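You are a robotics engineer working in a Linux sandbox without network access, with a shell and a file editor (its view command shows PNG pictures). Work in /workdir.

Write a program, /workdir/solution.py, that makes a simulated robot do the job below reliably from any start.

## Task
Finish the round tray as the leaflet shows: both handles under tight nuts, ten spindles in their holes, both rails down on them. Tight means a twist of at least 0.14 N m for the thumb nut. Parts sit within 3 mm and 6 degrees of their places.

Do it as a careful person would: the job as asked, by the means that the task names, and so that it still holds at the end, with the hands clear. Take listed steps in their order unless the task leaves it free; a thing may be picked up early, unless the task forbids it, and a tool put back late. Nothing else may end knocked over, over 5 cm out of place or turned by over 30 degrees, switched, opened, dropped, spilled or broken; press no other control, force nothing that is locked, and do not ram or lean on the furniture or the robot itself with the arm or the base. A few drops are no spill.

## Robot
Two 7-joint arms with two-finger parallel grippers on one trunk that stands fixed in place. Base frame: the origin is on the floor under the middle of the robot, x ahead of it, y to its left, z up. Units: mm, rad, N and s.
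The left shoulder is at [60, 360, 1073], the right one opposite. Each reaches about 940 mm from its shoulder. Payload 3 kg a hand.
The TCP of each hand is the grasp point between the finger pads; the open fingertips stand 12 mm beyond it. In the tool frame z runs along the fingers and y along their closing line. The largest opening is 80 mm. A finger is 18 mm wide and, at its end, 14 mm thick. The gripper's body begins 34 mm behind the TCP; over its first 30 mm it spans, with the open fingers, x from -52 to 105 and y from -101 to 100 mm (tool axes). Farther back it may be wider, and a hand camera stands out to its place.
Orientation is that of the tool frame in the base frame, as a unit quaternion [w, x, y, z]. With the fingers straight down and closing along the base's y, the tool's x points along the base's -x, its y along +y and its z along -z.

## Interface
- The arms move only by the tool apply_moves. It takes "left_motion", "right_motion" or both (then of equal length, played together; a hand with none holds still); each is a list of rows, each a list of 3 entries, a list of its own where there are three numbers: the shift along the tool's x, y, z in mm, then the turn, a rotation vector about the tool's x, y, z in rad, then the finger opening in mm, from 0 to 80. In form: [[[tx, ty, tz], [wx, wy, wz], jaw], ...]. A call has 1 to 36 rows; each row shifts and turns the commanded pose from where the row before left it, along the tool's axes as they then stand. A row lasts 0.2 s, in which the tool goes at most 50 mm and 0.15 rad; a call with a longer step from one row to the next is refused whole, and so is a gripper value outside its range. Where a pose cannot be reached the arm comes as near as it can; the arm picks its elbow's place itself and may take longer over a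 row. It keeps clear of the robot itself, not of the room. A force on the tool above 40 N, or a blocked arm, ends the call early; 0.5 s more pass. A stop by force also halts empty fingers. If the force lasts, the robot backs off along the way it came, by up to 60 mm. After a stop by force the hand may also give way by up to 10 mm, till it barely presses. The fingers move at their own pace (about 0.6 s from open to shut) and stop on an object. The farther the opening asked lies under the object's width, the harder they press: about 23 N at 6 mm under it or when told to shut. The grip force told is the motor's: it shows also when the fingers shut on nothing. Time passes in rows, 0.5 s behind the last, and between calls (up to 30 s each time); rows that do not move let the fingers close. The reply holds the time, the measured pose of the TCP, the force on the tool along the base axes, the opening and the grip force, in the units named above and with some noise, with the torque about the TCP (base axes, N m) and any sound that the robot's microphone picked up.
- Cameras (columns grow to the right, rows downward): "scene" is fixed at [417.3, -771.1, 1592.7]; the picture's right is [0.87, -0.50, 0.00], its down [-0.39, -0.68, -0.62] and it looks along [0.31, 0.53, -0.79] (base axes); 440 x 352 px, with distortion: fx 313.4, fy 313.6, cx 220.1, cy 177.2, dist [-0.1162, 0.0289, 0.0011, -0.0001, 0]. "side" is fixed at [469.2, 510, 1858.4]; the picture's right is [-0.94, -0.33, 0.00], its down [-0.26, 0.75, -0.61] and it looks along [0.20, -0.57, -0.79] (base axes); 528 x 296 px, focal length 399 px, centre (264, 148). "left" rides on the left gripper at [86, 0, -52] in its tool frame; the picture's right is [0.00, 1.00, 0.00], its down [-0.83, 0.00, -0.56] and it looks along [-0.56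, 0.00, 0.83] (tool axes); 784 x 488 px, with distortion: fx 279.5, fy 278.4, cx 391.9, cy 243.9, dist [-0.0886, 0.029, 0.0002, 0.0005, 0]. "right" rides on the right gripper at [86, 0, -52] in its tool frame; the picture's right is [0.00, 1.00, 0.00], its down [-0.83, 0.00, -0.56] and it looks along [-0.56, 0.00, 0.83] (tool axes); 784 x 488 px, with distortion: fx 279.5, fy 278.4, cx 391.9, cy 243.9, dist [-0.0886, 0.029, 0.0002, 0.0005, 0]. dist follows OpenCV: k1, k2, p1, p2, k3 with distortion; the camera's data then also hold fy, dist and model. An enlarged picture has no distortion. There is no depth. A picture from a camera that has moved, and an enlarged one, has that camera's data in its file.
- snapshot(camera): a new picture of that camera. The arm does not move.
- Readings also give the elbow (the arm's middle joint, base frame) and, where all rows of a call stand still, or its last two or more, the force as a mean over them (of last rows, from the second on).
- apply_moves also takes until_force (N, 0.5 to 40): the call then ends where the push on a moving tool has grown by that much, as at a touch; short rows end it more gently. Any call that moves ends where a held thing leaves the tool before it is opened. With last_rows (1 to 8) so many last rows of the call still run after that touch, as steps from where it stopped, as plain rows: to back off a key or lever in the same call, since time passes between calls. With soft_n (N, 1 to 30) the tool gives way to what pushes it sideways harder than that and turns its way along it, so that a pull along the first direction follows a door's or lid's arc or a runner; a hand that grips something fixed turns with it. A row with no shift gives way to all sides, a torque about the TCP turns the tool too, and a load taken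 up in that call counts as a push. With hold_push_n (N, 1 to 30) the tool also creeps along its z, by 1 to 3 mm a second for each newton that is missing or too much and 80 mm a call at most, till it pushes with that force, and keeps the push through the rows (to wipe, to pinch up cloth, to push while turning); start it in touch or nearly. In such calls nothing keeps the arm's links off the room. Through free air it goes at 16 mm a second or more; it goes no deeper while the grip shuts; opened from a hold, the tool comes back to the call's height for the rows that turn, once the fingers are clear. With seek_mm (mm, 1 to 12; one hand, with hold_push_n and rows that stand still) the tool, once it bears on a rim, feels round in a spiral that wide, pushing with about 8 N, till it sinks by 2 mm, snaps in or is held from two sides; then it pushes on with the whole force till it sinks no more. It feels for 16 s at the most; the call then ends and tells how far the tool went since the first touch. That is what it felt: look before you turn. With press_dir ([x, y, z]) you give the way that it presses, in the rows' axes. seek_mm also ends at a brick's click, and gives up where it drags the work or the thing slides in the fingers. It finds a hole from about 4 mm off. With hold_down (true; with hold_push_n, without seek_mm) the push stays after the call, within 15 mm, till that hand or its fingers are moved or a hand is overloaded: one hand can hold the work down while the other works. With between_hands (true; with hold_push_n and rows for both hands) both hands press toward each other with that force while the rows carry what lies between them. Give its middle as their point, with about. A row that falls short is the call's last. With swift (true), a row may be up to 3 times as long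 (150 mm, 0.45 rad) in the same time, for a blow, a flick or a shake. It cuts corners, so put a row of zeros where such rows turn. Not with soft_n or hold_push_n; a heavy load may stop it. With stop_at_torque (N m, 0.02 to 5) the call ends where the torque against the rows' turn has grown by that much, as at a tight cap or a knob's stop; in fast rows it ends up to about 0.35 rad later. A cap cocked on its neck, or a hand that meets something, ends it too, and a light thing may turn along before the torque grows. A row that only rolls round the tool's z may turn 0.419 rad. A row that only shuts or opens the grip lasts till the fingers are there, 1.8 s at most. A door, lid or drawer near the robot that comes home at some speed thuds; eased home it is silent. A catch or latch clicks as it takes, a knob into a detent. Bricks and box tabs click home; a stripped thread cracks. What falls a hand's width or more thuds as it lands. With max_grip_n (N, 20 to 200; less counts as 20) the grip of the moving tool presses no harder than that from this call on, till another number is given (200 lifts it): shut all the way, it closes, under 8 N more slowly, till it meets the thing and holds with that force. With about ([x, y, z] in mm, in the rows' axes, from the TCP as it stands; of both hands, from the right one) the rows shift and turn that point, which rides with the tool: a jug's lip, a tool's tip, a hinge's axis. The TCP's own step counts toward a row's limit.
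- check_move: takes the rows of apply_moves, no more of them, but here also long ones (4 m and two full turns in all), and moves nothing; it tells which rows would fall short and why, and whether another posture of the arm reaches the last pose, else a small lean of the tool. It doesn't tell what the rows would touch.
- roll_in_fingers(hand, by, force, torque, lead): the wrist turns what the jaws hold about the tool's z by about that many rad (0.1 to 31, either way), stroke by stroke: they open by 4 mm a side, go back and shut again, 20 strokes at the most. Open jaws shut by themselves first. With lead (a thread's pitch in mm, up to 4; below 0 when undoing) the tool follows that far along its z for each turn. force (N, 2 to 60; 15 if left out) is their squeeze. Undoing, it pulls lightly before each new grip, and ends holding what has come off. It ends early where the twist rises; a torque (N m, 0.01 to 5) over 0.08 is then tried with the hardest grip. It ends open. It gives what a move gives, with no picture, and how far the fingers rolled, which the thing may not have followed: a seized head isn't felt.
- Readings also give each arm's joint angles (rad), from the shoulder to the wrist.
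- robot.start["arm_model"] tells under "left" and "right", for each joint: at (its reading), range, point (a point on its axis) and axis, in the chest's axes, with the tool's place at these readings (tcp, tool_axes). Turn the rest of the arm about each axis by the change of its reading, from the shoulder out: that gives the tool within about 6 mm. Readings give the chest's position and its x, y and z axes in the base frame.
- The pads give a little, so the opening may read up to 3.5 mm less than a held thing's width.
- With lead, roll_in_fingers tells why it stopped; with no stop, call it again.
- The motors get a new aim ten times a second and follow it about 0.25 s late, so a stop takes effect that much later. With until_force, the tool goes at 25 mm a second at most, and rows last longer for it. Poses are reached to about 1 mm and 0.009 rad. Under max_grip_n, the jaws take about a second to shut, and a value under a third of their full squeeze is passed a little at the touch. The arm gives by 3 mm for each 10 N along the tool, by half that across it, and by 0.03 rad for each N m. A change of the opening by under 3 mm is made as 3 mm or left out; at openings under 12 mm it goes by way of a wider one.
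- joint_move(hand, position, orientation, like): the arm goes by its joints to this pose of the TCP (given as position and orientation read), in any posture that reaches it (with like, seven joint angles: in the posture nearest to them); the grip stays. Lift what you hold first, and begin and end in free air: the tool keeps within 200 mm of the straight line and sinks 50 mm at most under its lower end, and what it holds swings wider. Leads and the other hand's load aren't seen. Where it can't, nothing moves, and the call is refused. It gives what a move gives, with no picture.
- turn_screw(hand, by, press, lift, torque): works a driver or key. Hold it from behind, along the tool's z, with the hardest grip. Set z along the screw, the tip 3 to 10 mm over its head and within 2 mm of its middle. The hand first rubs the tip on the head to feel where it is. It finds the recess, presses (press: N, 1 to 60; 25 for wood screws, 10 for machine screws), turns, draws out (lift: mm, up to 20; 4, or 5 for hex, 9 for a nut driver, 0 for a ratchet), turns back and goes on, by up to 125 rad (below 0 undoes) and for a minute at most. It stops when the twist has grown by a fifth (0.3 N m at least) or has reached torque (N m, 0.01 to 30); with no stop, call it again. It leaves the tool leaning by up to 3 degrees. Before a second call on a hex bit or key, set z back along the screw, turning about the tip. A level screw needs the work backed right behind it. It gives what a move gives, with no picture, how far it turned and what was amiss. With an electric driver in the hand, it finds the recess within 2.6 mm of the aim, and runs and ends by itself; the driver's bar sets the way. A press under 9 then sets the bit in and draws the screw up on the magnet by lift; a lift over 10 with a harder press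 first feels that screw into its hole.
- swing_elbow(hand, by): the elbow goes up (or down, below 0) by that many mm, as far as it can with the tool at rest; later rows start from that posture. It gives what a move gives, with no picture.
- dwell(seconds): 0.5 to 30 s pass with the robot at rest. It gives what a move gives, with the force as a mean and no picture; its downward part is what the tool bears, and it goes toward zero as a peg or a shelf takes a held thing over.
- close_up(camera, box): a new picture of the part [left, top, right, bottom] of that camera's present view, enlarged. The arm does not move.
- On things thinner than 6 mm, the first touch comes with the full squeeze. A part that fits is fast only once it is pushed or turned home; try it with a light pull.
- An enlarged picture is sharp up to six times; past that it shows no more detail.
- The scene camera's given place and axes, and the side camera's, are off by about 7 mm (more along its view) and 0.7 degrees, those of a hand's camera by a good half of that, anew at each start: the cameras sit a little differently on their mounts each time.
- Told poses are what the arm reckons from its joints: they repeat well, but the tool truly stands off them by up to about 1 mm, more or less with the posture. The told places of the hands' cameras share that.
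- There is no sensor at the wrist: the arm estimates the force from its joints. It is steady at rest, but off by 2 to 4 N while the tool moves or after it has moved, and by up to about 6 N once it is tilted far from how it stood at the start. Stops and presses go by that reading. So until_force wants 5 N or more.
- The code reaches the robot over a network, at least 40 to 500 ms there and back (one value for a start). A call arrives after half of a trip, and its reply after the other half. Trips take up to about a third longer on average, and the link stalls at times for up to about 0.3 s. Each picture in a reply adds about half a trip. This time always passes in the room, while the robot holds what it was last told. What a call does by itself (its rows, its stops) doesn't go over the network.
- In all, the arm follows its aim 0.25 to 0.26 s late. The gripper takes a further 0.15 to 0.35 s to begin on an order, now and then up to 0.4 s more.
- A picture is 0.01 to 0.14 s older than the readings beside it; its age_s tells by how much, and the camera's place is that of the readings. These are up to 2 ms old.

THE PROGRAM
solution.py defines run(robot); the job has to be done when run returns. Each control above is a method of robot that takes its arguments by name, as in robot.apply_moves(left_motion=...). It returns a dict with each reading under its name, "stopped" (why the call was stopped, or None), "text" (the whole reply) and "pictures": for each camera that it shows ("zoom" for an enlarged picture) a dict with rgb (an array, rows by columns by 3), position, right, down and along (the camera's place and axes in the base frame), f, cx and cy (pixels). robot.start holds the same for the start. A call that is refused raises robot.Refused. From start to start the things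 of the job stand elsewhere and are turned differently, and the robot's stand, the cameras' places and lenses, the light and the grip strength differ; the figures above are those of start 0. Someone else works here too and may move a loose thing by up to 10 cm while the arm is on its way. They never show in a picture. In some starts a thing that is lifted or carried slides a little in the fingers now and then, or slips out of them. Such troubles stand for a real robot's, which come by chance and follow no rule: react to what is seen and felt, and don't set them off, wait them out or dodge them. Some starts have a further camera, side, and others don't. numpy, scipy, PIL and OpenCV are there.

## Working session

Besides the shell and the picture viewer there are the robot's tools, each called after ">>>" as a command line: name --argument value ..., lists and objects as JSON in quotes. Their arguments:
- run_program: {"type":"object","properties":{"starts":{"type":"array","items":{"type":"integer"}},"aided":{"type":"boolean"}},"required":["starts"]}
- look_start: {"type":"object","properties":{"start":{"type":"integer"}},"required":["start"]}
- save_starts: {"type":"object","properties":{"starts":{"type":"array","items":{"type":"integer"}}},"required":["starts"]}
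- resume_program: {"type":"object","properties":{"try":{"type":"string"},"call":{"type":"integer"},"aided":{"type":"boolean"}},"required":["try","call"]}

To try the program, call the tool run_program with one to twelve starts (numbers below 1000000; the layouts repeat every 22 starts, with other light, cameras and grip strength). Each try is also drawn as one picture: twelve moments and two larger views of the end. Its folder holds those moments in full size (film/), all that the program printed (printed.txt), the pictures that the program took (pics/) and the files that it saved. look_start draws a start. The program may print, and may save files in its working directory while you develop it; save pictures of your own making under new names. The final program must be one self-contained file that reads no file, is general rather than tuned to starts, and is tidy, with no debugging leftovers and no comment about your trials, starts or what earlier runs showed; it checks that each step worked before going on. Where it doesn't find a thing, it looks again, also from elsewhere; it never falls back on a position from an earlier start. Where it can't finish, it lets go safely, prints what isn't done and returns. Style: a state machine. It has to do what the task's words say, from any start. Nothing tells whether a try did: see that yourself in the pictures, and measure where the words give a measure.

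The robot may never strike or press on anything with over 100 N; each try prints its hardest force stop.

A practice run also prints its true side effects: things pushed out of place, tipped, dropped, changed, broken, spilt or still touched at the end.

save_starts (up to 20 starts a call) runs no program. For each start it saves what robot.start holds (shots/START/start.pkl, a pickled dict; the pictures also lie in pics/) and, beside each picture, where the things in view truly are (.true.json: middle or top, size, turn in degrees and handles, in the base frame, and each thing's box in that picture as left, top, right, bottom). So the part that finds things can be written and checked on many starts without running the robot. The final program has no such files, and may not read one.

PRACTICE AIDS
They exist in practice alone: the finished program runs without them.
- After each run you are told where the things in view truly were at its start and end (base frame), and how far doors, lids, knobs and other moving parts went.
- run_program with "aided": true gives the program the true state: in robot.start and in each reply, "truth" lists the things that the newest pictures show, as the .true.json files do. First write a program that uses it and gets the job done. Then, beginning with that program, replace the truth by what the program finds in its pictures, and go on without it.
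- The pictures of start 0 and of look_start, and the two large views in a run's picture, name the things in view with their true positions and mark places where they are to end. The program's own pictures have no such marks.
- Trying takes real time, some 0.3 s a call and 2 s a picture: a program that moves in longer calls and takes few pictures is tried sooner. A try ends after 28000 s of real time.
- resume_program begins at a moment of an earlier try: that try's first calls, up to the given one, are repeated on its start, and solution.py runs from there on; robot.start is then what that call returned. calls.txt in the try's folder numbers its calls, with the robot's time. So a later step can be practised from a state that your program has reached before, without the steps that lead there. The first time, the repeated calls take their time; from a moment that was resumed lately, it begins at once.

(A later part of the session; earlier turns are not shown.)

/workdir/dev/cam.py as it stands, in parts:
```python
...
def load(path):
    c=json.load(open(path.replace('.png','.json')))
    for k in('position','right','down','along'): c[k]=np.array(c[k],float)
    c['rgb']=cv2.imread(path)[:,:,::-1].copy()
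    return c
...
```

>>> run_program --starts '[1,2,3,4,5,6,7,8,9,10,11,12]' --aided true

```text
start 1: the program ran to its end; ended at 65 s after 39 calls; force stops 0; side effects: none; picture: runs/022_start1/film.png
truly, at the start (base frame, mm): rose tray board middle [765.0, -265.0, 747.0], turned -90.0 degrees; spindle middle [870.0, 100.0, 758.0], turned -90.0 degrees; spindle middle [870.0, 35.0, 758.0], turned -90.0 degrees; spindle middle [870.0, -30.0, 758.0], turned -90.0 degrees; spindle middle [815.0, 100.0, 758.0], turned -90.0 degrees; spindle middle [815.0, 35.0, 758.0], turned -90.0 degrees; spindle middle [815.0, -30.0, 758.0], turned -90.0 degrees; spindle middle [760.0, 100.0, 758.0], turned -90.0 degrees; spindle middle [760.0, 35.0, 758.0], turned -90.0 degrees; spindle middle [760.0, -30.0, 758.0], turned -90.0 degrees; spindle middle [705.0, 100.0, 758.0], turned -90.0 degrees; curved rail middle [720.0, -502.0, 736.0], turned 8.0 degrees; bow handle middle [734.0, -609.0, 748.0], turned -82.0 degrees; curved rail middle [727.0, -554.0, 736.0], turned 8.0 degrees; bow handle middle [740.0, -654.0, 748.0], turned -82.0 degrees; thumb nut middle [652.0, 110.0, 739.0], turned 0.0 degrees
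truly, at the end (base frame, mm): rose tray board middle [765.0, -265.0, 747.0], turned -90.0 degrees; spindle middle [870.0, 100.0, 758.0], turned -90.0 degrees; spindle middle [870.0, 35.0, 758.0], turned -90.0 degrees; spindle middle [870.0, -30.0, 758.0], turned -90.0 degrees; spindle middle [815.0, 100.0, 758.0], turned -90.0 degrees; spindle middle [815.0, 35.0, 758.0], turned -90.0 degrees; spindle middle [815.0, -30.0, 758.0], turned -90.0 degrees; spindle middle [760.0, 100.0, 758.0], turned -90.0 degrees; spindle middle [760.0, 35.0, 758.0], turned -90.0 degrees; spindle middle [760.0, -30.0, 758.0], turned -90.0 degrees; spindle middle [705.0, 100.0, 758.0], turned -90.0 degrees; curved rail middle [720.0, -502.0, 736.0], turned 8.0 degrees; bow handle middle [734.0, -609.0, 748.0], turned -82.0 degrees; curved rail middle [727.0, -554.0, 736.0], turned 8.0 degrees; bow handle middle [740.0, -654.0, 748.0], turned -82.0 degrees; thumb nut middle [652.0, 110.0, 739.0], turned 0.0 degrees
tray -1.57 True [ 764.6 -265.3  950. ]
tray 0 True [ 765.4 -265.1  950. ]
tray 1.57 True [ 764.7 -265.   950. ]
tray 3.14 True [ 764.9 -265.1  950.2]
tray 3.14 True [ 745.1 -264.5  900.1]
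tray 3.14 True [ 724.8 -305.   900.1]
tray 3.14 True [ 725.5 -224.8  899.8]
holder 3.14 True [685.4  15.4 950.6]
holder 1.57 True [685.2  14.3 950.7]
holder 0 True [684.8  15.  950.6]
holder -1.57 True [685.   15.2 949.9]
rails -1.57 True [ 745.3 -564.4  951.1]
rails 0 True [ 745.6 -564.8  950.6]
rails 1.57 True [ 745.1 -565.2  950.2]
rails 3.14 True [ 745.4 -565.4  949.8]
None

start 2: the program ran to its end; ended at 62 s after 39 calls; force stops 0; side effects: none; picture: runs/022_start2/film.png
truly, at the start (base frame, mm): rose tray board middle [752.0, -269.0, 747.0], turned -91.0 degrees; spindle middle [870.0, 105.0, 758.0], turned -92.0 degrees; spindle middle [867.0, 40.0, 758.0], turned -92.0 degrees; spindle middle [865.0, -25.0, 758.0], turned -92.0 degrees; spindle middle [815.0, 107.0, 758.0], turned -92.0 degrees; spindle middle [812.0, 42.0, 758.0], turned -92.0 degrees; spindle middle [810.0, -23.0, 758.0], turned -92.0 degrees; spindle middle [760.0, 110.0, 758.0], turned -92.0 degrees; spindle middle [757.0, 45.0, 758.0], turned -92.0 degrees; spindle middle [755.0, -20.0, 758.0], turned -92.0 degrees; spindle middle [705.0, 112.0, 758.0], turned -92.0 degrees; curved rail middle [720.0, -509.0, 736.0], turned -1.0 degrees; bow handle middle [719.0, -617.0, 748.0], turned -91.0 degrees; curved rail middle [719.0, -561.0, 736.0], turned -1.0 degrees; bow handle middle [718.0, -662.0, 748.0], turned -91.0 degrees; thumb nut middle [653.0, 124.0, 739.0], turned -2.0 degrees
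truly, at the end (base frame, mm): rose tray board middle [752.0, -269.0, 747.0], turned -91.0 degrees; spindle middle [870.0, 105.0, 758.0], turned -92.0 degrees; spindle middle [867.0, 40.0, 758.0], turned -92.0 degrees; spindle middle [865.0, -25.0, 758.0], turned -92.0 degrees; spindle middle [815.0, 107.0, 758.0], turned -92.0 degrees; spindle middle [812.0, 42.0, 758.0], turned -92.0 degrees; spindle middle [810.0, -23.0, 758.0], turned -92.0 degrees; spindle middle [760.0, 110.0, 758.0], turned -92.0 degrees; spindle middle [757.0, 45.0, 758.0], turned -92.0 degrees; spindle middle [755.0, -20.0, 758.0], turned -92.0 degrees; spindle middle [705.0, 112.0, 758.0], turned -92.0 degrees; curved rail middle [720.0, -509.0, 736.0], turned -1.0 degrees; bow handle middle [719.0, -617.0, 748.0], turned -91.0 degrees; curved rail middle [719.0, -561.0, 736.0], turned -1.0 degrees; bow handle middle [718.0, -662.0, 748.0], turned -91.0 degrees; thumb nut middle [653.0, 124.0, 739.0], turned -2.0 degrees
tray -1.57 True [ 752.1 -268.7  950.5]
tray 0 True [ 751.8 -268.8  950.1]
tray 1.57 True [ 751.6 -269.   950. ]
tray 3.14 True [ 751.9 -269.1  949.8]
tray 3.14 True [ 732.1 -269.1  900.1]
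tray 3.14 True [ 712.1 -308.6  900.7]
tray 3.14 True [ 711.9 -229.4  899.8]
holder 3.14 True [671.3  11.1 949.4]
holder 1.57 True [671.5  11.3 949.2]
holder 0 True [671.9  10.4 950.2]
holder -1.57 True [672.3  10.7 950.1]
rails -1.57 True [ 731.4 -569.1  949.4]
rails 0 True [ 732.2 -568.6  949.9]
rails 1.57 True [ 732.3 -568.9  950. ]
rails 3.14 True [ 732.2 -568.7  950.2]
None

start 3: the program ran to its end; ended at 65 s after 39 calls; force stops 0; side effects: none; picture: runs/022_start3/film.png
truly, at the start (base frame, mm): rose tray board middle [772.0, -266.0, 747.0], turned -93.0 degrees; spindle middle [870.0, 100.0, 758.0], turned -90.0 degrees; spindle middle [870.0, 35.0, 758.0], turned -90.0 degrees; spindle middle [870.0, -30.0, 758.0], turned -90.0 degrees; spindle middle [815.0, 100.0, 758.0], turned -90.0 degrees; spindle middle [815.0, 35.0, 758.0], turned -90.0 degrees; spindle middle [815.0, -30.0, 758.0], turned -90.0 degrees; spindle middle [760.0, 100.0, 758.0], turned -90.0 degrees; spindle middle [760.0, 35.0, 758.0], turned -90.0 degrees; spindle middle [760.0, -30.0, 758.0], turned -90.0 degrees; spindle middle [705.0, 100.0, 758.0], turned -90.0 degrees; curved rail middle [773.0, -496.0, 736.0], turned 2.0 degrees; bow handle middle [777.0, -603.0, 748.0], turned -88.0 degrees; curved rail middle [775.0, -548.0, 736.0], turned 2.0 degrees; bow handle middle [778.0, -648.0, 748.0], turned -88.0 degrees; thumb nut middle [652.0, 110.0, 739.0], turned 0.0 degrees
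truly, at the end (base frame, mm): rose tray board middle [772.0, -266.0, 747.0], turned -93.0 degrees; spindle middle [870.0, 100.0, 758.0], turned -90.0 degrees; spindle middle [870.0, 35.0, 758.0], turned -90.0 degrees; spindle middle [870.0, -30.0, 758.0], turned -90.0 degrees; spindle middle [815.0, 100.0, 758.0], turned -90.0 degrees; spindle middle [815.0, 35.0, 758.0], turned -90.0 degrees; spindle middle [815.0, -30.0, 758.0], turned -90.0 degrees; spindle middle [760.0, 100.0, 758.0], turned -90.0 degrees; spindle middle [760.0, 35.0, 758.0], turned -90.0 degrees; spindle middle [760.0, -30.0, 758.0], turned -90.0 degrees; spindle middle [705.0, 100.0, 758.0], turned -90.0 degrees; curved rail middle [773.0, -496.0, 736.0], turned 2.0 degrees; bow handle middle [777.0, -603.0, 748.0], turned -88.0 degrees; curved rail middle [775.0, -548.0, 736.0], turned 2.0 degrees; bow handle middle [778.0, -648.0, 748.0], turned -88.0 degrees; thumb nut middle [652.0, 110.0, 739.0], turned 0.0 degrees
tray -1.57 True [ 772.4 -266.1  949.3]
tray 0 True [ 772.  -265.6  949.8]
tray 1.57 True [ 771.8 -266.   949.8]
tray 3.14 True [ 771.9 -265.8  950.1]
tray 3.14 True [ 752.1 -265.7  900.4]
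tray 3.14 True [ 731.7 -306.   900.1]
tray 3.14 True [ 732.4 -226.2  899.9]
holder 3.14 True [691.9  14.7 949.9]
holder 1.57 True [691.8  13.5 949.7]
holder 0 True [691.7  14.  950.1]
holder -1.57 True [692.1  13.6 949.8]
rails -1.57 True [ 751.3 -566.3  950.1]
rails 0 True [ 752.2 -565.7  950.2]
rails 1.57 True [ 752.2 -565.4  950.4]
rails 3.14 True [ 752.  -565.7  950.3]
None

start 4: the program ran to its end; ended at 66 s after 39 calls; force stops 0; side effects: none; picture: runs/022_start4/film.png
truly, at the start (base frame, mm): rose tray board middle [757.0, -264.0, 747.0], turned -95.0 degrees; spindle middle [870.0, 100.0, 758.0], turned -90.0 degrees; spindle middle [870.0, 35.0, 758.0], turned -90.0 degrees; spindle middle [870.0, -30.0, 758.0], turned -90.0 degrees; spindle middle [815.0, 100.0, 758.0], turned -90.0 degrees; spindle middle [815.0, 35.0, 758.0], turned -90.0 degrees; spindle middle [815.0, -30.0, 758.0], turned -90.0 degrees; spindle middle [760.0, 100.0, 758.0], turned -90.0 degrees; spindle middle [760.0, 35.0, 758.0], turned -90.0 degrees; spindle middle [760.0, -30.0, 758.0], turned -90.0 degrees; spindle middle [705.0, 100.0, 758.0], turned -90.0 degrees; curved rail middle [765.0, -497.0, 736.0], turned 0.0 degrees; bow handle middle [765.0, -605.0, 748.0], turned -90.0 degrees; curved rail middle [765.0, -549.0, 736.0], turned 0.0 degrees; bow handle middle [765.0, -650.0, 748.0], turned -90.0 degrees; thumb nut middle [652.0, 110.0, 739.0], turned 0.0 degrees
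truly, at the end (base frame, mm): rose tray board middle [757.0, -264.0, 747.0], turned -95.0 degrees; spindle middle [870.0, 100.0, 758.0], turned -90.0 degrees; spindle middle [870.0, 35.0, 758.0], turned -90.0 degrees; spindle middle [870.0, -30.0, 758.0], turned -90.0 degrees; spindle middle [815.0, 100.0, 758.0], turned -90.0 degrees; spindle middle [815.0, 35.0, 758.0], turned -90.0 degrees; spindle middle [815.0, -30.0, 758.0], turned -90.0 degrees; spindle middle [760.0, 100.0, 758.0], turned -90.0 degrees; spindle middle [760.0, 35.0, 758.0], turned -90.0 degrees; spindle middle [760.0, -30.0, 758.0], turned -90.0 degrees; spindle middle [705.0, 100.0, 758.0], turned -90.0 degrees; curved rail middle [765.0, -497.0, 736.0], turned 0.0 degrees; bow handle middle [765.0, -605.0, 748.0], turned -90.0 degrees; curved rail middle [765.0, -549.0, 736.0], turned 0.0 degrees; bow handle middle [765.0, -650.0, 748.0], turned -90.0 degrees; thumb nut middle [652.0, 110.0, 739.0], turned 0.0 degrees
tray -1.57 True [ 757.  -264.3  949.7]
tray 0 True [ 757.  -263.8  950. ]
tray 1.57 True [ 757.1 -263.9  950. ]
tray 3.14 True [ 757.1 -263.8  949.6]
tray 3.14 True [ 737.1 -264.3  900.3]
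tray 3.14 True [ 716.6 -304.2  900.8]
tray 3.14 True [ 717.1 -224.1  900.4]
holder 3.14 True [676.8  16.3 949.6]
holder 1.57 True [677.1  16.4 949.8]
holder 0 True [676.8  15.9 950. ]
holder -1.57 True [677.   16.7 949.9]
rails -1.57 True [ 737.7 -564.7  950.6]
rails 0 True [ 737.4 -563.7  950.4]
rails 1.57 True [ 737.2 -564.   949.9]
rails 3.14 True [ 737.4 -564.1  950.4]
None

start 5: the program ran to its end; ended at 71 s after 39 calls; force stops 0; side effects: none; picture: runs/022_start5/film.png
truly, at the start (base frame, mm): rose tray board middle [767.0, -246.0, 747.0], turned -91.0 degrees; spindle middle [870.0, 108.0, 758.0], turned -90.0 degrees; spindle middle [871.0, 43.0, 758.0], turned -90.0 degrees; spindle middle [871.0, -22.0, 758.0], turned -90.0 degrees; spindle middle [815.0, 107.0, 758.0], turned -90.0 degrees; spindle middle [816.0, 42.0, 758.0], turned -90.0 degrees; spindle middle [816.0, -23.0, 758.0], turned -90.0 degrees; spindle middle [760.0, 107.0, 758.0], turned -90.0 degrees; spindle middle [761.0, 42.0, 758.0], turned -90.0 degrees; spindle middle [761.0, -23.0, 758.0], turned -90.0 degrees; spindle middle [705.0, 107.0, 758.0], turned -90.0 degrees; curved rail middle [753.0, -507.0, 736.0], turned -12.0 degrees; bow handle middle [731.0, -613.0, 748.0], turned -102.0 degrees; curved rail middle [743.0, -558.0, 736.0], turned -12.0 degrees; bow handle middle [722.0, -657.0, 748.0], turned -102.0 degrees; thumb nut middle [652.0, 116.0, 739.0], turned 0.0 degrees
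truly, at the end (base frame, mm): rose tray board middle [767.0, -246.0, 747.0], turned -91.0 degrees; spindle middle [870.0, 108.0, 758.0], turned -90.0 degrees; spindle middle [871.0, 43.0, 758.0], turned -90.0 degrees; spindle middle [871.0, -22.0, 758.0], turned -90.0 degrees; spindle middle [815.0, 107.0, 758.0], turned -90.0 degrees; spindle middle [816.0, 42.0, 758.0], turned -90.0 degrees; spindle middle [816.0, -23.0, 758.0], turned -90.0 degrees; spindle middle [760.0, 107.0, 758.0], turned -90.0 degrees; spindle middle [761.0, 42.0, 758.0], turned -90.0 degrees; spindle middle [761.0, -23.0, 758.0], turned -90.0 degrees; spindle middle [705.0, 107.0, 758.0], turned -90.0 degrees; curved rail middle [753.0, -507.0, 736.0], turned -12.0 degrees; bow handle middle [731.0, -613.0, 748.0], turned -102.0 degrees; curved rail middle [743.0, -558.0, 736.0], turned -12.0 degrees; bow handle middle [722.0, -657.0, 748.0], turned -102.0 degrees; thumb nut middle [652.0, 116.0, 739.0], turned 0.0 degrees
tray -1.57 True [ 767.1 -246.   949.7]
tray 0 True [ 767.2 -246.3  950.1]
tray 1.57 True [ 767.2 -245.8  949.7]
tray 3.14 True [ 767.  -246.2  950.1]
tray 3.14 True [ 747.3 -246.   899.8]
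tray 3.14 True [ 726.9 -286.   900.7]
tray 3.14 True [ 727.1 -206.3  899.5]
holder 3.14 True [687.6  34.7 949.9]
holder 1.57 True [687.4  34.2 950.3]
holder 0 True [687.4  33.7 950.2]
holder -1.57 True [687.3  33.6 949.4]
rails -1.57 True [ 747.4 -545.8  949.8]
rails 0 True [ 747.2 -546.5  950. ]
rails 1.57 True [ 746.9 -545.4  949.8]
rails 3.14 True [ 747.1 -545.9  949.9]
None

start 6: the program ran to its end; ended at 67 s after 39 calls; force stops 0; side effects: none; picture: runs/022_start6/film.png
truly, at the start (base frame, mm): rose tray board middle [747.0, -260.0, 747.0], turned -93.0 degrees; spindle middle [870.0, 100.0, 758.0], turned -90.0 degrees; spindle middle [870.0, 35.0, 758.0], turned -90.0 degrees; spindle middle [870.0, -30.0, 758.0], turned -90.0 degrees; spindle middle [815.0, 100.0, 758.0], turned -90.0 degrees; spindle middle [815.0, 35.0, 758.0], turned -90.0 degrees; spindle middle [815.0, -30.0, 758.0], turned -90.0 degrees; spindle middle [760.0, 100.0, 758.0], turned -90.0 degrees; spindle middle [760.0, 35.0, 758.0], turned -90.0 degrees; spindle middle [760.0, -30.0, 758.0], turned -90.0 degrees; spindle middle [705.0, 100.0, 758.0], turned -90.0 degrees; curved rail middle [776.0, -501.0, 736.0], turned -5.0 degrees; bow handle middle [767.0, -609.0, 748.0], turned -95.0 degrees; curved rail middle [771.0, -553.0, 736.0], turned -5.0 degrees; bow handle middle [763.0, -653.0, 748.0], turned -95.0 degrees; thumb nut middle [652.0, 110.0, 739.0], turned 0.0 degrees
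truly, at the end (base frame, mm): rose tray board middle [747.0, -260.0, 747.0], turned -93.0 degrees; spindle middle [870.0, 100.0, 758.0], turned -90.0 degrees; spindle middle [870.0, 35.0, 758.0], turned -90.0 degrees; spindle middle [870.0, -30.0, 758.0], turned -90.0 degrees; spindle middle [815.0, 100.0, 758.0], turned -90.0 degrees; spindle middle [815.0, 35.0, 758.0], turned -90.0 degrees; spindle middle [815.0, -30.0, 758.0], turned -90.0 degrees; spindle middle [760.0, 100.0, 758.0], turned -90.0 degrees; spindle middle [760.0, 35.0, 758.0], turned -90.0 degrees; spindle middle [760.0, -30.0, 758.0], turned -90.0 degrees; spindle middle [705.0, 100.0, 758.0], turned -90.0 degrees; curved rail middle [776.0, -501.0, 736.0], turned -5.0 degrees; bow handle middle [767.0, -609.0, 748.0], turned -95.0 degrees; curved rail middle [771.0, -553.0, 736.0], turned -5.0 degrees; bow handle middle [763.0, -653.0, 748.0], turned -95.0 degrees; thumb nut middle [652.0, 110.0, 739.0], turned 0.0 degrees
tray -1.57 True [ 746.8 -259.5  950.1]
tray 0 True [ 747.1 -260.4  950.2]
tray 1.57 True [ 747.1 -259.4  950.4]
tray 3.14 True [ 747.1 -260.5  949.6]
tray 3.14 True [ 726.9 -259.8  900. ]
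tray 3.14 True [ 706.8 -299.8  899.8]
tray 3.14 True [ 707.1 -220.   899.6]
holder 3.14 True [667.4  20.2 950.8]
holder 1.57 True [667.4  20.1 950.1]
holder 0 True [667.3  20.2 949.9]
holder -1.57 True [667.1  20.1 949.9]
rails -1.57 True [ 727.9 -559.9  950.3]
rails 0 True [ 727.6 -559.7  950.2]
rails 1.57 True [ 727.5 -559.8  950.6]
rails 3.14 True [ 727.2 -560.5  950. ]
None

start 7: the program ran to its end; ended at 73 s after 39 calls; force stops 0; side effects: none; picture: runs/022_start7/film.png
truly, at the start (base frame, mm): rose tray board middle [762.0, -270.0, 747.0], turned -92.0 degrees; spindle middle [867.0, 103.0, 758.0], turned -91.0 degrees; spindle middle [866.0, 38.0, 758.0], turned -91.0 degrees; spindle middle [865.0, -27.0, 758.0], turned -91.0 degrees; spindle middle [812.0, 103.0, 758.0], turned -91.0 degrees; spindle middle [811.0, 38.0, 758.0], turned -91.0 degrees; spindle middle [810.0, -27.0, 758.0], turned -91.0 degrees; spindle middle [757.0, 104.0, 758.0], turned -91.0 degrees; spindle middle [756.0, 39.0, 758.0], turned -91.0 degrees; spindle middle [755.0, -26.0, 758.0], turned -91.0 degrees; spindle middle [702.0, 105.0, 758.0], turned -91.0 degrees; curved rail middle [757.0, -505.0, 736.0], turned 4.0 degrees; bow handle middle [765.0, -612.0, 748.0], turned -86.0 degrees; curved rail middle [761.0, -557.0, 736.0], turned 4.0 degrees; bow handle middle [768.0, -657.0, 748.0], turned -86.0 degrees; thumb nut middle [649.0, 115.0, 739.0], turned -1.0 degrees
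truly, at the end (base frame, mm): rose tray board middle [762.0, -270.0, 747.0], turned -92.0 degrees; spindle middle [867.0, 103.0, 758.0], turned -91.0 degrees; spindle middle [866.0, 38.0, 758.0], turned -91.0 degrees; spindle middle [865.0, -27.0, 758.0], turned -91.0 degrees; spindle middle [812.0, 103.0, 758.0], turned -91.0 degrees; spindle middle [811.0, 38.0, 758.0], turned -91.0 degrees; spindle middle [810.0, -27.0, 758.0], turned -91.0 degrees; spindle middle [757.0, 104.0, 758.0], turned -91.0 degrees; spindle middle [756.0, 39.0, 758.0], turned -91.0 degrees; spindle middle [755.0, -26.0, 758.0], turned -91.0 degrees; spindle middle [702.0, 105.0, 758.0], turned -91.0 degrees; curved rail middle [757.0, -505.0, 736.0], turned 4.0 degrees; bow handle middle [765.0, -612.0, 748.0], turned -86.0 degrees; curved rail middle [761.0, -557.0, 736.0], turned 4.0 degrees; bow handle middle [768.0, -657.0, 748.0], turned -86.0 degrees; thumb nut middle [649.0, 115.0, 739.0], turned -1.0 degrees
tray -1.57 True [ 761.5 -269.5  950.2]
tray 0 True [ 762.3 -270.3  950.6]
tray 1.57 True [ 761.9 -270.2  950.3]
tray 3.14 True [ 762.  -269.8  950.2]
tray 3.14 True [ 742.1 -269.8  900.6]
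tray 3.14 True [ 721.7 -309.8  900.8]
tray 3.14 True [ 722.4 -229.7  898.9]
holder 3.14 True [681.7  10.2 949. ]
holder 1.57 True [681.7  10.7 950. ]
holder 0 True [682.2   9.5 950.3]
holder -1.57 True [682.   10.6 949.7]
rails -1.57 True [ 741.9 -569.8  949.9]
rails 0 True [ 741.9 -570.2  949.8]
rails 1.57 True [ 742.2 -569.5  950. ]
rails 3.14 True [ 742.1 -570.4  950.1]
None

start 8: the program ran to its end; ended at 62 s after 39 calls; force stops 0; side effects: none; picture: runs/022_start8/film.png
truly, at the start (base frame, mm): rose tray board middle [768.0, -271.0, 747.0], turned -92.0 degrees; spindle middle [866.0, 98.0, 758.0], turned -87.0 degrees; spindle middle [869.0, 34.0, 758.0], turned -87.0 degrees; spindle middle [872.0, -31.0, 758.0], turned -87.0 degrees; spindle middle [811.0, 96.0, 758.0], turned -87.0 degrees; spindle middle [814.0, 31.0, 758.0], turned -87.0 degrees; spindle middle [817.0, -34.0, 758.0], turned -87.0 degrees; spindle middle [756.0, 93.0, 758.0], turned -87.0 degrees; spindle middle [759.0, 28.0, 758.0], turned -87.0 degrees; spindle middle [762.0, -37.0, 758.0], turned -87.0 degrees; spindle middle [701.0, 91.0, 758.0], turned -87.0 degrees; curved rail middle [779.0, -500.0, 736.0], turned -1.0 degrees; bow handle middle [777.0, -608.0, 748.0], turned -91.0 degrees; curved rail middle [778.0, -552.0, 736.0], turned -1.0 degrees; bow handle middle [777.0, -653.0, 748.0], turned -91.0 degrees; thumb nut middle [648.0, 98.0, 739.0], turned 3.0 degrees
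truly, at the end (base frame, mm): rose tray board middle [768.0, -271.0, 747.0], turned -92.0 degrees; spindle middle [866.0, 98.0, 758.0], turned -87.0 degrees; spindle middle [869.0, 34.0, 758.0], turned -87.0 degrees; spindle middle [872.0, -31.0, 758.0], turned -87.0 degrees; spindle middle [811.0, 96.0, 758.0], turned -87.0 degrees; spindle middle [814.0, 31.0, 758.0], turned -87.0 degrees; spindle middle [817.0, -34.0, 758.0], turned -87.0 degrees; spindle middle [756.0, 93.0, 758.0], turned -87.0 degrees; spindle middle [759.0, 28.0, 758.0], turned -87.0 degrees; spindle middle [762.0, -37.0, 758.0], turned -87.0 degrees; spindle middle [701.0, 91.0, 758.0], turned -87.0 degrees; curved rail middle [779.0, -500.0, 736.0], turned -1.0 degrees; bow handle middle [777.0, -608.0, 748.0], turned -91.0 degrees; curved rail middle [778.0, -552.0, 736.0], turned -1.0 degrees; bow handle middle [777.0, -653.0, 748.0], turned -91.0 degrees; thumb nut middle [648.0, 98.0, 739.0], turned 3.0 degrees
tray -1.57 True [ 768.1 -270.1  950.3]
tray 0 True [ 768.7 -271.1  950. ]
tray 1.57 True [ 768.1 -270.8  950.6]
tray 3.14 True [ 767.9 -271.3  950.2]
tray 3.14 True [ 747.5 -270.9  900.2]
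tray 3.14 True [ 728.3 -310.6  900.2]
tray 3.14 True [ 727.7 -231.2  900.4]
holder 3.14 True [687.5   9.7 949.5]
holder 1.57 True [688.4   9.3 950.4]
holder 0 True [687.6   8.7 949.9]
holder -1.57 True [688.3   8.5 949.8]
rails -1.57 True [ 748.6 -570.7  950.9]
rails 0 True [ 748.3 -570.6  950.7]
rails 1.57 True [ 748.4 -570.8  950.8]
rails 3.14 True [ 747.7 -571.1  949.5]
None

start 9: the program ran to its end; ended at 73 s after 39 calls; force stops 0; side effects: none; picture: runs/022_start9/film.png
truly, at the start (base frame, mm): rose tray board middle [747.0, -255.0, 747.0], turned -91.0 degrees; spindle middle [870.0, 100.0, 758.0], turned -90.0 degrees; spindle middle [870.0, 35.0, 758.0], turned -90.0 degrees; spindle middle [870.0, -30.0, 758.0], turned -90.0 degrees; spindle middle [815.0, 100.0, 758.0], turned -90.0 degrees; spindle middle [815.0, 35.0, 758.0], turned -90.0 degrees; spindle middle [815.0, -30.0, 758.0], turned -90.0 degrees; spindle middle [760.0, 100.0, 758.0], turned -90.0 degrees; spindle middle [760.0, 35.0, 758.0], turned -90.0 degrees; spindle middle [760.0, -30.0, 758.0], turned -90.0 degrees; spindle middle [705.0, 100.0, 758.0], turned -90.0 degrees; curved rail middle [760.0, -493.0, 736.0], turned 6.0 degrees; bow handle middle [772.0, -600.0, 748.0], turned -84.0 degrees; curved rail middle [766.0, -545.0, 736.0], turned 6.0 degrees; bow handle middle [776.0, -645.0, 748.0], turned -84.0 degrees; thumb nut middle [652.0, 110.0, 739.0], turned 0.0 degrees
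truly, at the end (base frame, mm): rose tray board middle [747.0, -255.0, 747.0], turned -91.0 degrees; spindle middle [870.0, 100.0, 758.0], turned -90.0 degrees; spindle middle [870.0, 35.0, 758.0], turned -90.0 degrees; spindle middle [870.0, -30.0, 758.0], turned -90.0 degrees; spindle middle [815.0, 100.0, 758.0], turned -90.0 degrees; spindle middle [815.0, 35.0, 758.0], turned -90.0 degrees; spindle middle [815.0, -30.0, 758.0], turned -90.0 degrees; spindle middle [760.0, 100.0, 758.0], turned -90.0 degrees; spindle middle [760.0, 35.0, 758.0], turned -90.0 degrees; spindle middle [760.0, -30.0, 758.0], turned -90.0 degrees; spindle middle [705.0, 100.0, 758.0], turned -90.0 degrees; curved rail middle [760.0, -493.0, 736.0], turned 6.0 degrees; bow handle middle [772.0, -600.0, 748.0], turned -84.0 degrees; curved rail middle [766.0, -545.0, 736.0], turned 6.0 degrees; bow handle middle [776.0, -645.0, 748.0], turned -84.0 degrees; thumb nut middle [652.0, 110.0, 739.0], turned 0.0 degrees
tray -1.57 True [ 746.9 -255.1  950.5]
tray 0 True [ 747.4 -255.6  950.5]
tray 1.57 True [ 746.8 -255.   950.5]
tray 3.14 True [ 747.5 -255.5  949.5]
tray 3.14 True [ 726.8 -254.8  900.4]
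tray 3.14 True [ 707.2 -295.   900.4]
tray 3.14 True [ 707.4 -214.5  900.1]
holder 3.14 True [667.2  25.3 949.8]
holder 1.57 True [667.4  25.3 949.7]
holder 0 True [667.4  24.8 949.9]
holder -1.57 True [666.6  25.  949.7]
rails -1.57 True [ 728.4 -554.8  949.4]
rails 0 True [ 728.3 -554.4  949.3]
rails 1.57 True [ 727.9 -555.   949.5]
rails 3.14 True [ 727.2 -554.8  949.4]
None

start 10: the program ran to its end; ended at 70 s after 39 calls; force stops 0; side effects: none; picture: runs/022_start10/film.png
truly, at the start (base frame, mm): rose tray board middle [768.0, -259.0, 747.0], turned -87.0 degrees; spindle middle [870.0, 100.0, 758.0], turned -90.0 degrees; spindle middle [870.0, 35.0, 758.0], turned -90.0 degrees; spindle middle [870.0, -30.0, 758.0], turned -90.0 degrees; spindle middle [815.0, 100.0, 758.0], turned -90.0 degrees; spindle middle [815.0, 35.0, 758.0], turned -90.0 degrees; spindle middle [815.0, -30.0, 758.0], turned -90.0 degrees; spindle middle [760.0, 100.0, 758.0], turned -90.0 degrees; spindle middle [760.0, 35.0, 758.0], turned -90.0 degrees; spindle middle [760.0, -30.0, 758.0], turned -90.0 degrees; spindle middle [705.0, 100.0, 758.0], turned -90.0 degrees; curved rail middle [756.0, -494.0, 736.0], turned -2.0 degrees; bow handle middle [752.0, -601.0, 748.0], turned -92.0 degrees; curved rail middle [754.0, -546.0, 736.0], turned -2.0 degrees; bow handle middle [750.0, -646.0, 748.0], turned -92.0 degrees; thumb nut middle [652.0, 110.0, 739.0], turned 0.0 degrees
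truly, at the end (base frame, mm): rose tray board middle [768.0, -259.0, 747.0], turned -87.0 degrees; spindle middle [870.0, 100.0, 758.0], turned -90.0 degrees; spindle middle [870.0, 35.0, 758.0], turned -90.0 degrees; spindle middle [870.0, -30.0, 758.0], turned -90.0 degrees; spindle middle [815.0, 100.0, 758.0], turned -90.0 degrees; spindle middle [815.0, 35.0, 758.0], turned -90.0 degrees; spindle middle [815.0, -30.0, 758.0], turned -90.0 degrees; spindle middle [760.0, 100.0, 758.0], turned -90.0 degrees; spindle middle [760.0, 35.0, 758.0], turned -90.0 degrees; spindle middle [760.0, -30.0, 758.0], turned -90.0 degrees; spindle middle [705.0, 100.0, 758.0], turned -90.0 degrees; curved rail middle [756.0, -494.0, 736.0], turned -2.0 degrees; bow handle middle [752.0, -601.0, 748.0], turned -92.0 degrees; curved rail middle [754.0, -546.0, 736.0], turned -2.0 degrees; bow handle middle [750.0, -646.0, 748.0], turned -92.0 degrees; thumb nut middle [652.0, 110.0, 739.0], turned 0.0 degrees
tray -1.57 True [ 767.8 -258.2  949.9]
tray 0 True [ 768.1 -259.6  950.3]
tray 1.57 True [ 768.3 -258.9  949.7]
tray 3.14 True [ 767.8 -259.   950.2]
tray 3.14 True [ 747.8 -259.1  900.1]
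tray 3.14 True [ 728.2 -298.7  899.7]
tray 3.14 True [ 727.7 -219.   899.9]
holder 3.14 True [688.   20.9 949.8]
holder 1.57 True [688.1  21.  949.3]
holder 0 True [687.7  20.8 950.2]
holder -1.57 True [687.7  20.8 950.3]
rails -1.57 True [ 747.4 -558.9  950.1]
rails 0 True [ 747.7 -558.9  950.3]
rails 1.57 True [ 748.2 -558.8  950.1]
rails 3.14 True [ 747.8 -558.9  949.6]
None

start 11: the program ran to its end; ended at 65 s after 39 calls; force stops 0; side effects: none; picture: runs/022_start11/film.png
truly, at the start (base frame, mm): rose tray board middle [745.0, -261.0, 747.0], turned -93.0 degrees; spindle middle [870.0, 100.0, 758.0], turned -90.0 degrees; spindle middle [870.0, 35.0, 758.0], turned -90.0 degrees; spindle middle [870.0, -30.0, 758.0], turned -90.0 degrees; spindle middle [815.0, 100.0, 758.0], turned -90.0 degrees; spindle middle [815.0, 35.0, 758.0], turned -90.0 degrees; spindle middle [815.0, -30.0, 758.0], turned -90.0 degrees; spindle middle [760.0, 100.0, 758.0], turned -90.0 degrees; spindle middle [760.0, 35.0, 758.0], turned -90.0 degrees; spindle middle [760.0, -30.0, 758.0], turned -90.0 degrees; spindle middle [705.0, 100.0, 758.0], turned -90.0 degrees; curved rail middle [761.0, -493.0, 736.0], turned 1.0 degrees; bow handle middle [763.0, -601.0, 748.0], turned -89.0 degrees; curved rail middle [762.0, -545.0, 736.0], turned 1.0 degrees; bow handle middle [765.0, -646.0, 748.0], turned -89.0 degrees; thumb nut middle [652.0, 110.0, 739.0], turned 0.0 degrees
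truly, at the end (base frame, mm): rose tray board middle [745.0, -261.0, 747.0], turned -93.0 degrees; spindle middle [870.0, 100.0, 758.0], turned -90.0 degrees; spindle middle [870.0, 35.0, 758.0], turned -90.0 degrees; spindle middle [870.0, -30.0, 758.0], turned -90.0 degrees; spindle middle [815.0, 100.0, 758.0], turned -90.0 degrees; spindle middle [815.0, 35.0, 758.0], turned -90.0 degrees; spindle middle [815.0, -30.0, 758.0], turned -90.0 degrees; spindle middle [760.0, 100.0, 758.0], turned -90.0 degrees; spindle middle [760.0, 35.0, 758.0], turned -90.0 degrees; spindle middle [760.0, -30.0, 758.0], turned -90.0 degrees; spindle middle [705.0, 100.0, 758.0], turned -90.0 degrees; curved rail middle [761.0, -493.0, 736.0], turned 1.0 degrees; bow handle middle [763.0, -601.0, 748.0], turned -89.0 degrees; curved rail middle [762.0, -545.0, 736.0], turned 1.0 degrees; bow handle middle [765.0, -646.0, 748.0], turned -89.0 degrees; thumb nut middle [652.0, 110.0, 739.0], turned 0.0 degrees
tray -1.57 True [ 745.1 -261.1  950. ]
tray 0 True [ 744.9 -261.1  950. ]
tray 1.57 True [ 745.2 -260.9  949.9]
tray 3.14 True [ 745.1 -261.2  950.3]
tray 3.14 True [ 724.4 -261.2  900.6]
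tray 3.14 True [ 704.6 -300.5  900. ]
tray 3.14 True [ 705.1 -221.   900.3]
holder 3.14 True [665.5  19.4 949.6]
holder 1.57 True [665.1  19.3 949.8]
holder 0 True [665.1  18.8 950.2]
holder -1.57 True [664.8  19.2 950.4]
rails -1.57 True [ 724.7 -561.   950.8]
rails 0 True [ 725.4 -560.6  949.9]
rails 1.57 True [ 724.4 -560.9  950.4]
rails 3.14 True [ 724.9 -561.5  950.6]
None

start 12: the program ran to its end; ended at 61 s after 39 calls; force stops 0; side effects: none; picture: runs/022_start12/film.png
truly, at the start (base frame, mm): rose tray board middle [762.0, -266.0, 747.0], turned -85.0 degrees; spindle middle [870.0, 100.0, 758.0], turned -90.0 degrees; spindle middle [870.0, 35.0, 758.0], turned -90.0 degrees; spindle middle [870.0, -30.0, 758.0], turned -90.0 degrees; spindle middle [815.0, 100.0, 758.0], turned -90.0 degrees; spindle middle [815.0, 35.0, 758.0], turned -90.0 degrees; spindle middle [815.0, -30.0, 758.0], turned -90.0 degrees; spindle middle [760.0, 100.0, 758.0], turned -90.0 degrees; spindle middle [760.0, 35.0, 758.0], turned -90.0 degrees; spindle middle [760.0, -30.0, 758.0], turned -90.0 degrees; spindle middle [705.0, 100.0, 758.0], turned -90.0 degrees; curved rail middle [741.0, -502.0, 736.0], turned 2.0 degrees; bow handle middle [744.0, -609.0, 748.0], turned -88.0 degrees; curved rail middle [743.0, -554.0, 736.0], turned 2.0 degrees; bow handle middle [745.0, -654.0, 748.0], turned -88.0 degrees; thumb nut middle [652.0, 110.0, 739.0], turned 0.0 degrees
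truly, at the end (base frame, mm): rose tray board middle [762.0, -266.0, 747.0], turned -85.0 degrees; spindle middle [870.0, 100.0, 758.0], turned -90.0 degrees; spindle middle [870.0, 35.0, 758.0], turned -90.0 degrees; spindle middle [870.0, -30.0, 758.0], turned -90.0 degrees; spindle middle [815.0, 100.0, 758.0], turned -90.0 degrees; spindle middle [815.0, 35.0, 758.0], turned -90.0 degrees; spindle middle [815.0, -30.0, 758.0], turned -90.0 degrees; spindle middle [760.0, 100.0, 758.0], turned -90.0 degrees; spindle middle [760.0, 35.0, 758.0], turned -90.0 degrees; spindle middle [760.0, -30.0, 758.0], turned -90.0 degrees; spindle middle [705.0, 100.0, 758.0], turned -90.0 degrees; curved rail middle [741.0, -502.0, 736.0], turned 2.0 degrees; bow handle middle [744.0, -609.0, 748.0], turned -88.0 degrees; curved rail middle [743.0, -554.0, 736.0], turned 2.0 degrees; bow handle middle [745.0, -654.0, 748.0], turned -88.0 degrees; thumb nut middle [652.0, 110.0, 739.0], turned 0.0 degrees
tray -1.57 True [ 762.3 -266.1  950. ]
tray 0 True [ 762.3 -265.6  950.1]
tray 1.57 True [ 762.  -266.2  949.7]
tray 3.14 True [ 762.  -265.8  950.2]
tray 3.14 True [ 742.3 -266.1  899.4]
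tray 3.14 True [ 722.3 -306.1  900.7]
tray 3.14 True [ 721.8 -226.   900.2]
holder 3.14 True [681.8  14.1 949.1]
holder 1.57 True [682.4  13.9 950.4]
holder 0 True [681.9  14.2 950.3]
holder -1.57 True [681.8  14.  949.7]
rails -1.57 True [ 741.8 -566.1  949.5]
rails 0 True [ 742.  -565.7  949.5]
rails 1.57 True [ 741.9 -566.2  950. ]
rails 3.14 True [ 742.  -565.8  949.6]
None
```

```bash
ls /workdir/runs | tail -n 13
```

```text
021_start0
022_start1
022_start10
022_start11
022_start12
022_start2
022_start3
022_start4
022_start5
022_start6
022_start7
022_start8
022_start9
```

```bash
cd /workdir && cat > /tmp/c2.py <<'E'
import pickle,cv2,numpy as np
ims=[]
for s in range(1,13):
    log,tr=pickle.load(open(f'runs/022_start{s}/views.pkl','rb'))
    if s==1: print([(i,l[0]) for i,l in enumerate(log)])
    im=log[13][1]['rgb'][0:330,150:650,::-1].copy(); cv2.putText(im,str(s),(5,25),0,0.8,(0,0,255),2); ims.append(cv2.resize(im,None,fx=.8,fy=.8,interpolation=cv2.INTER_AREA))
cv2.imwrite('/tmp/s.png',np.vstack([np.hstack(ims[k:k+4]) for k in range(0,12,4)]))
log,tr=pickle.load(open(f'runs/022_start3/views.pkl','rb'))
cv2.imwrite('/tmp/t.png',np.hstack([cv2.resize(log[i][1]['rgb'][:,:,::-1],(784,488)) for i in (9,10)]))
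E
python3 /tmp/c2.py
```

```text
[(0, 'out'), (1, 'out'), (2, 'tray'), (3, 'tray'), (4, 'tray'), (5, 'tray'), (6, 'lean'), (7, 'lean'), (8, 'lean'), (9, 'fingers'), (10, 'fingers'), (11, 'holder'), (12, 'holder'), (13, 'holder'), (14, 'holder'), (15, 'rails'), (16, 'rails'), (17, 'rails'), (18, 'rails')]
```

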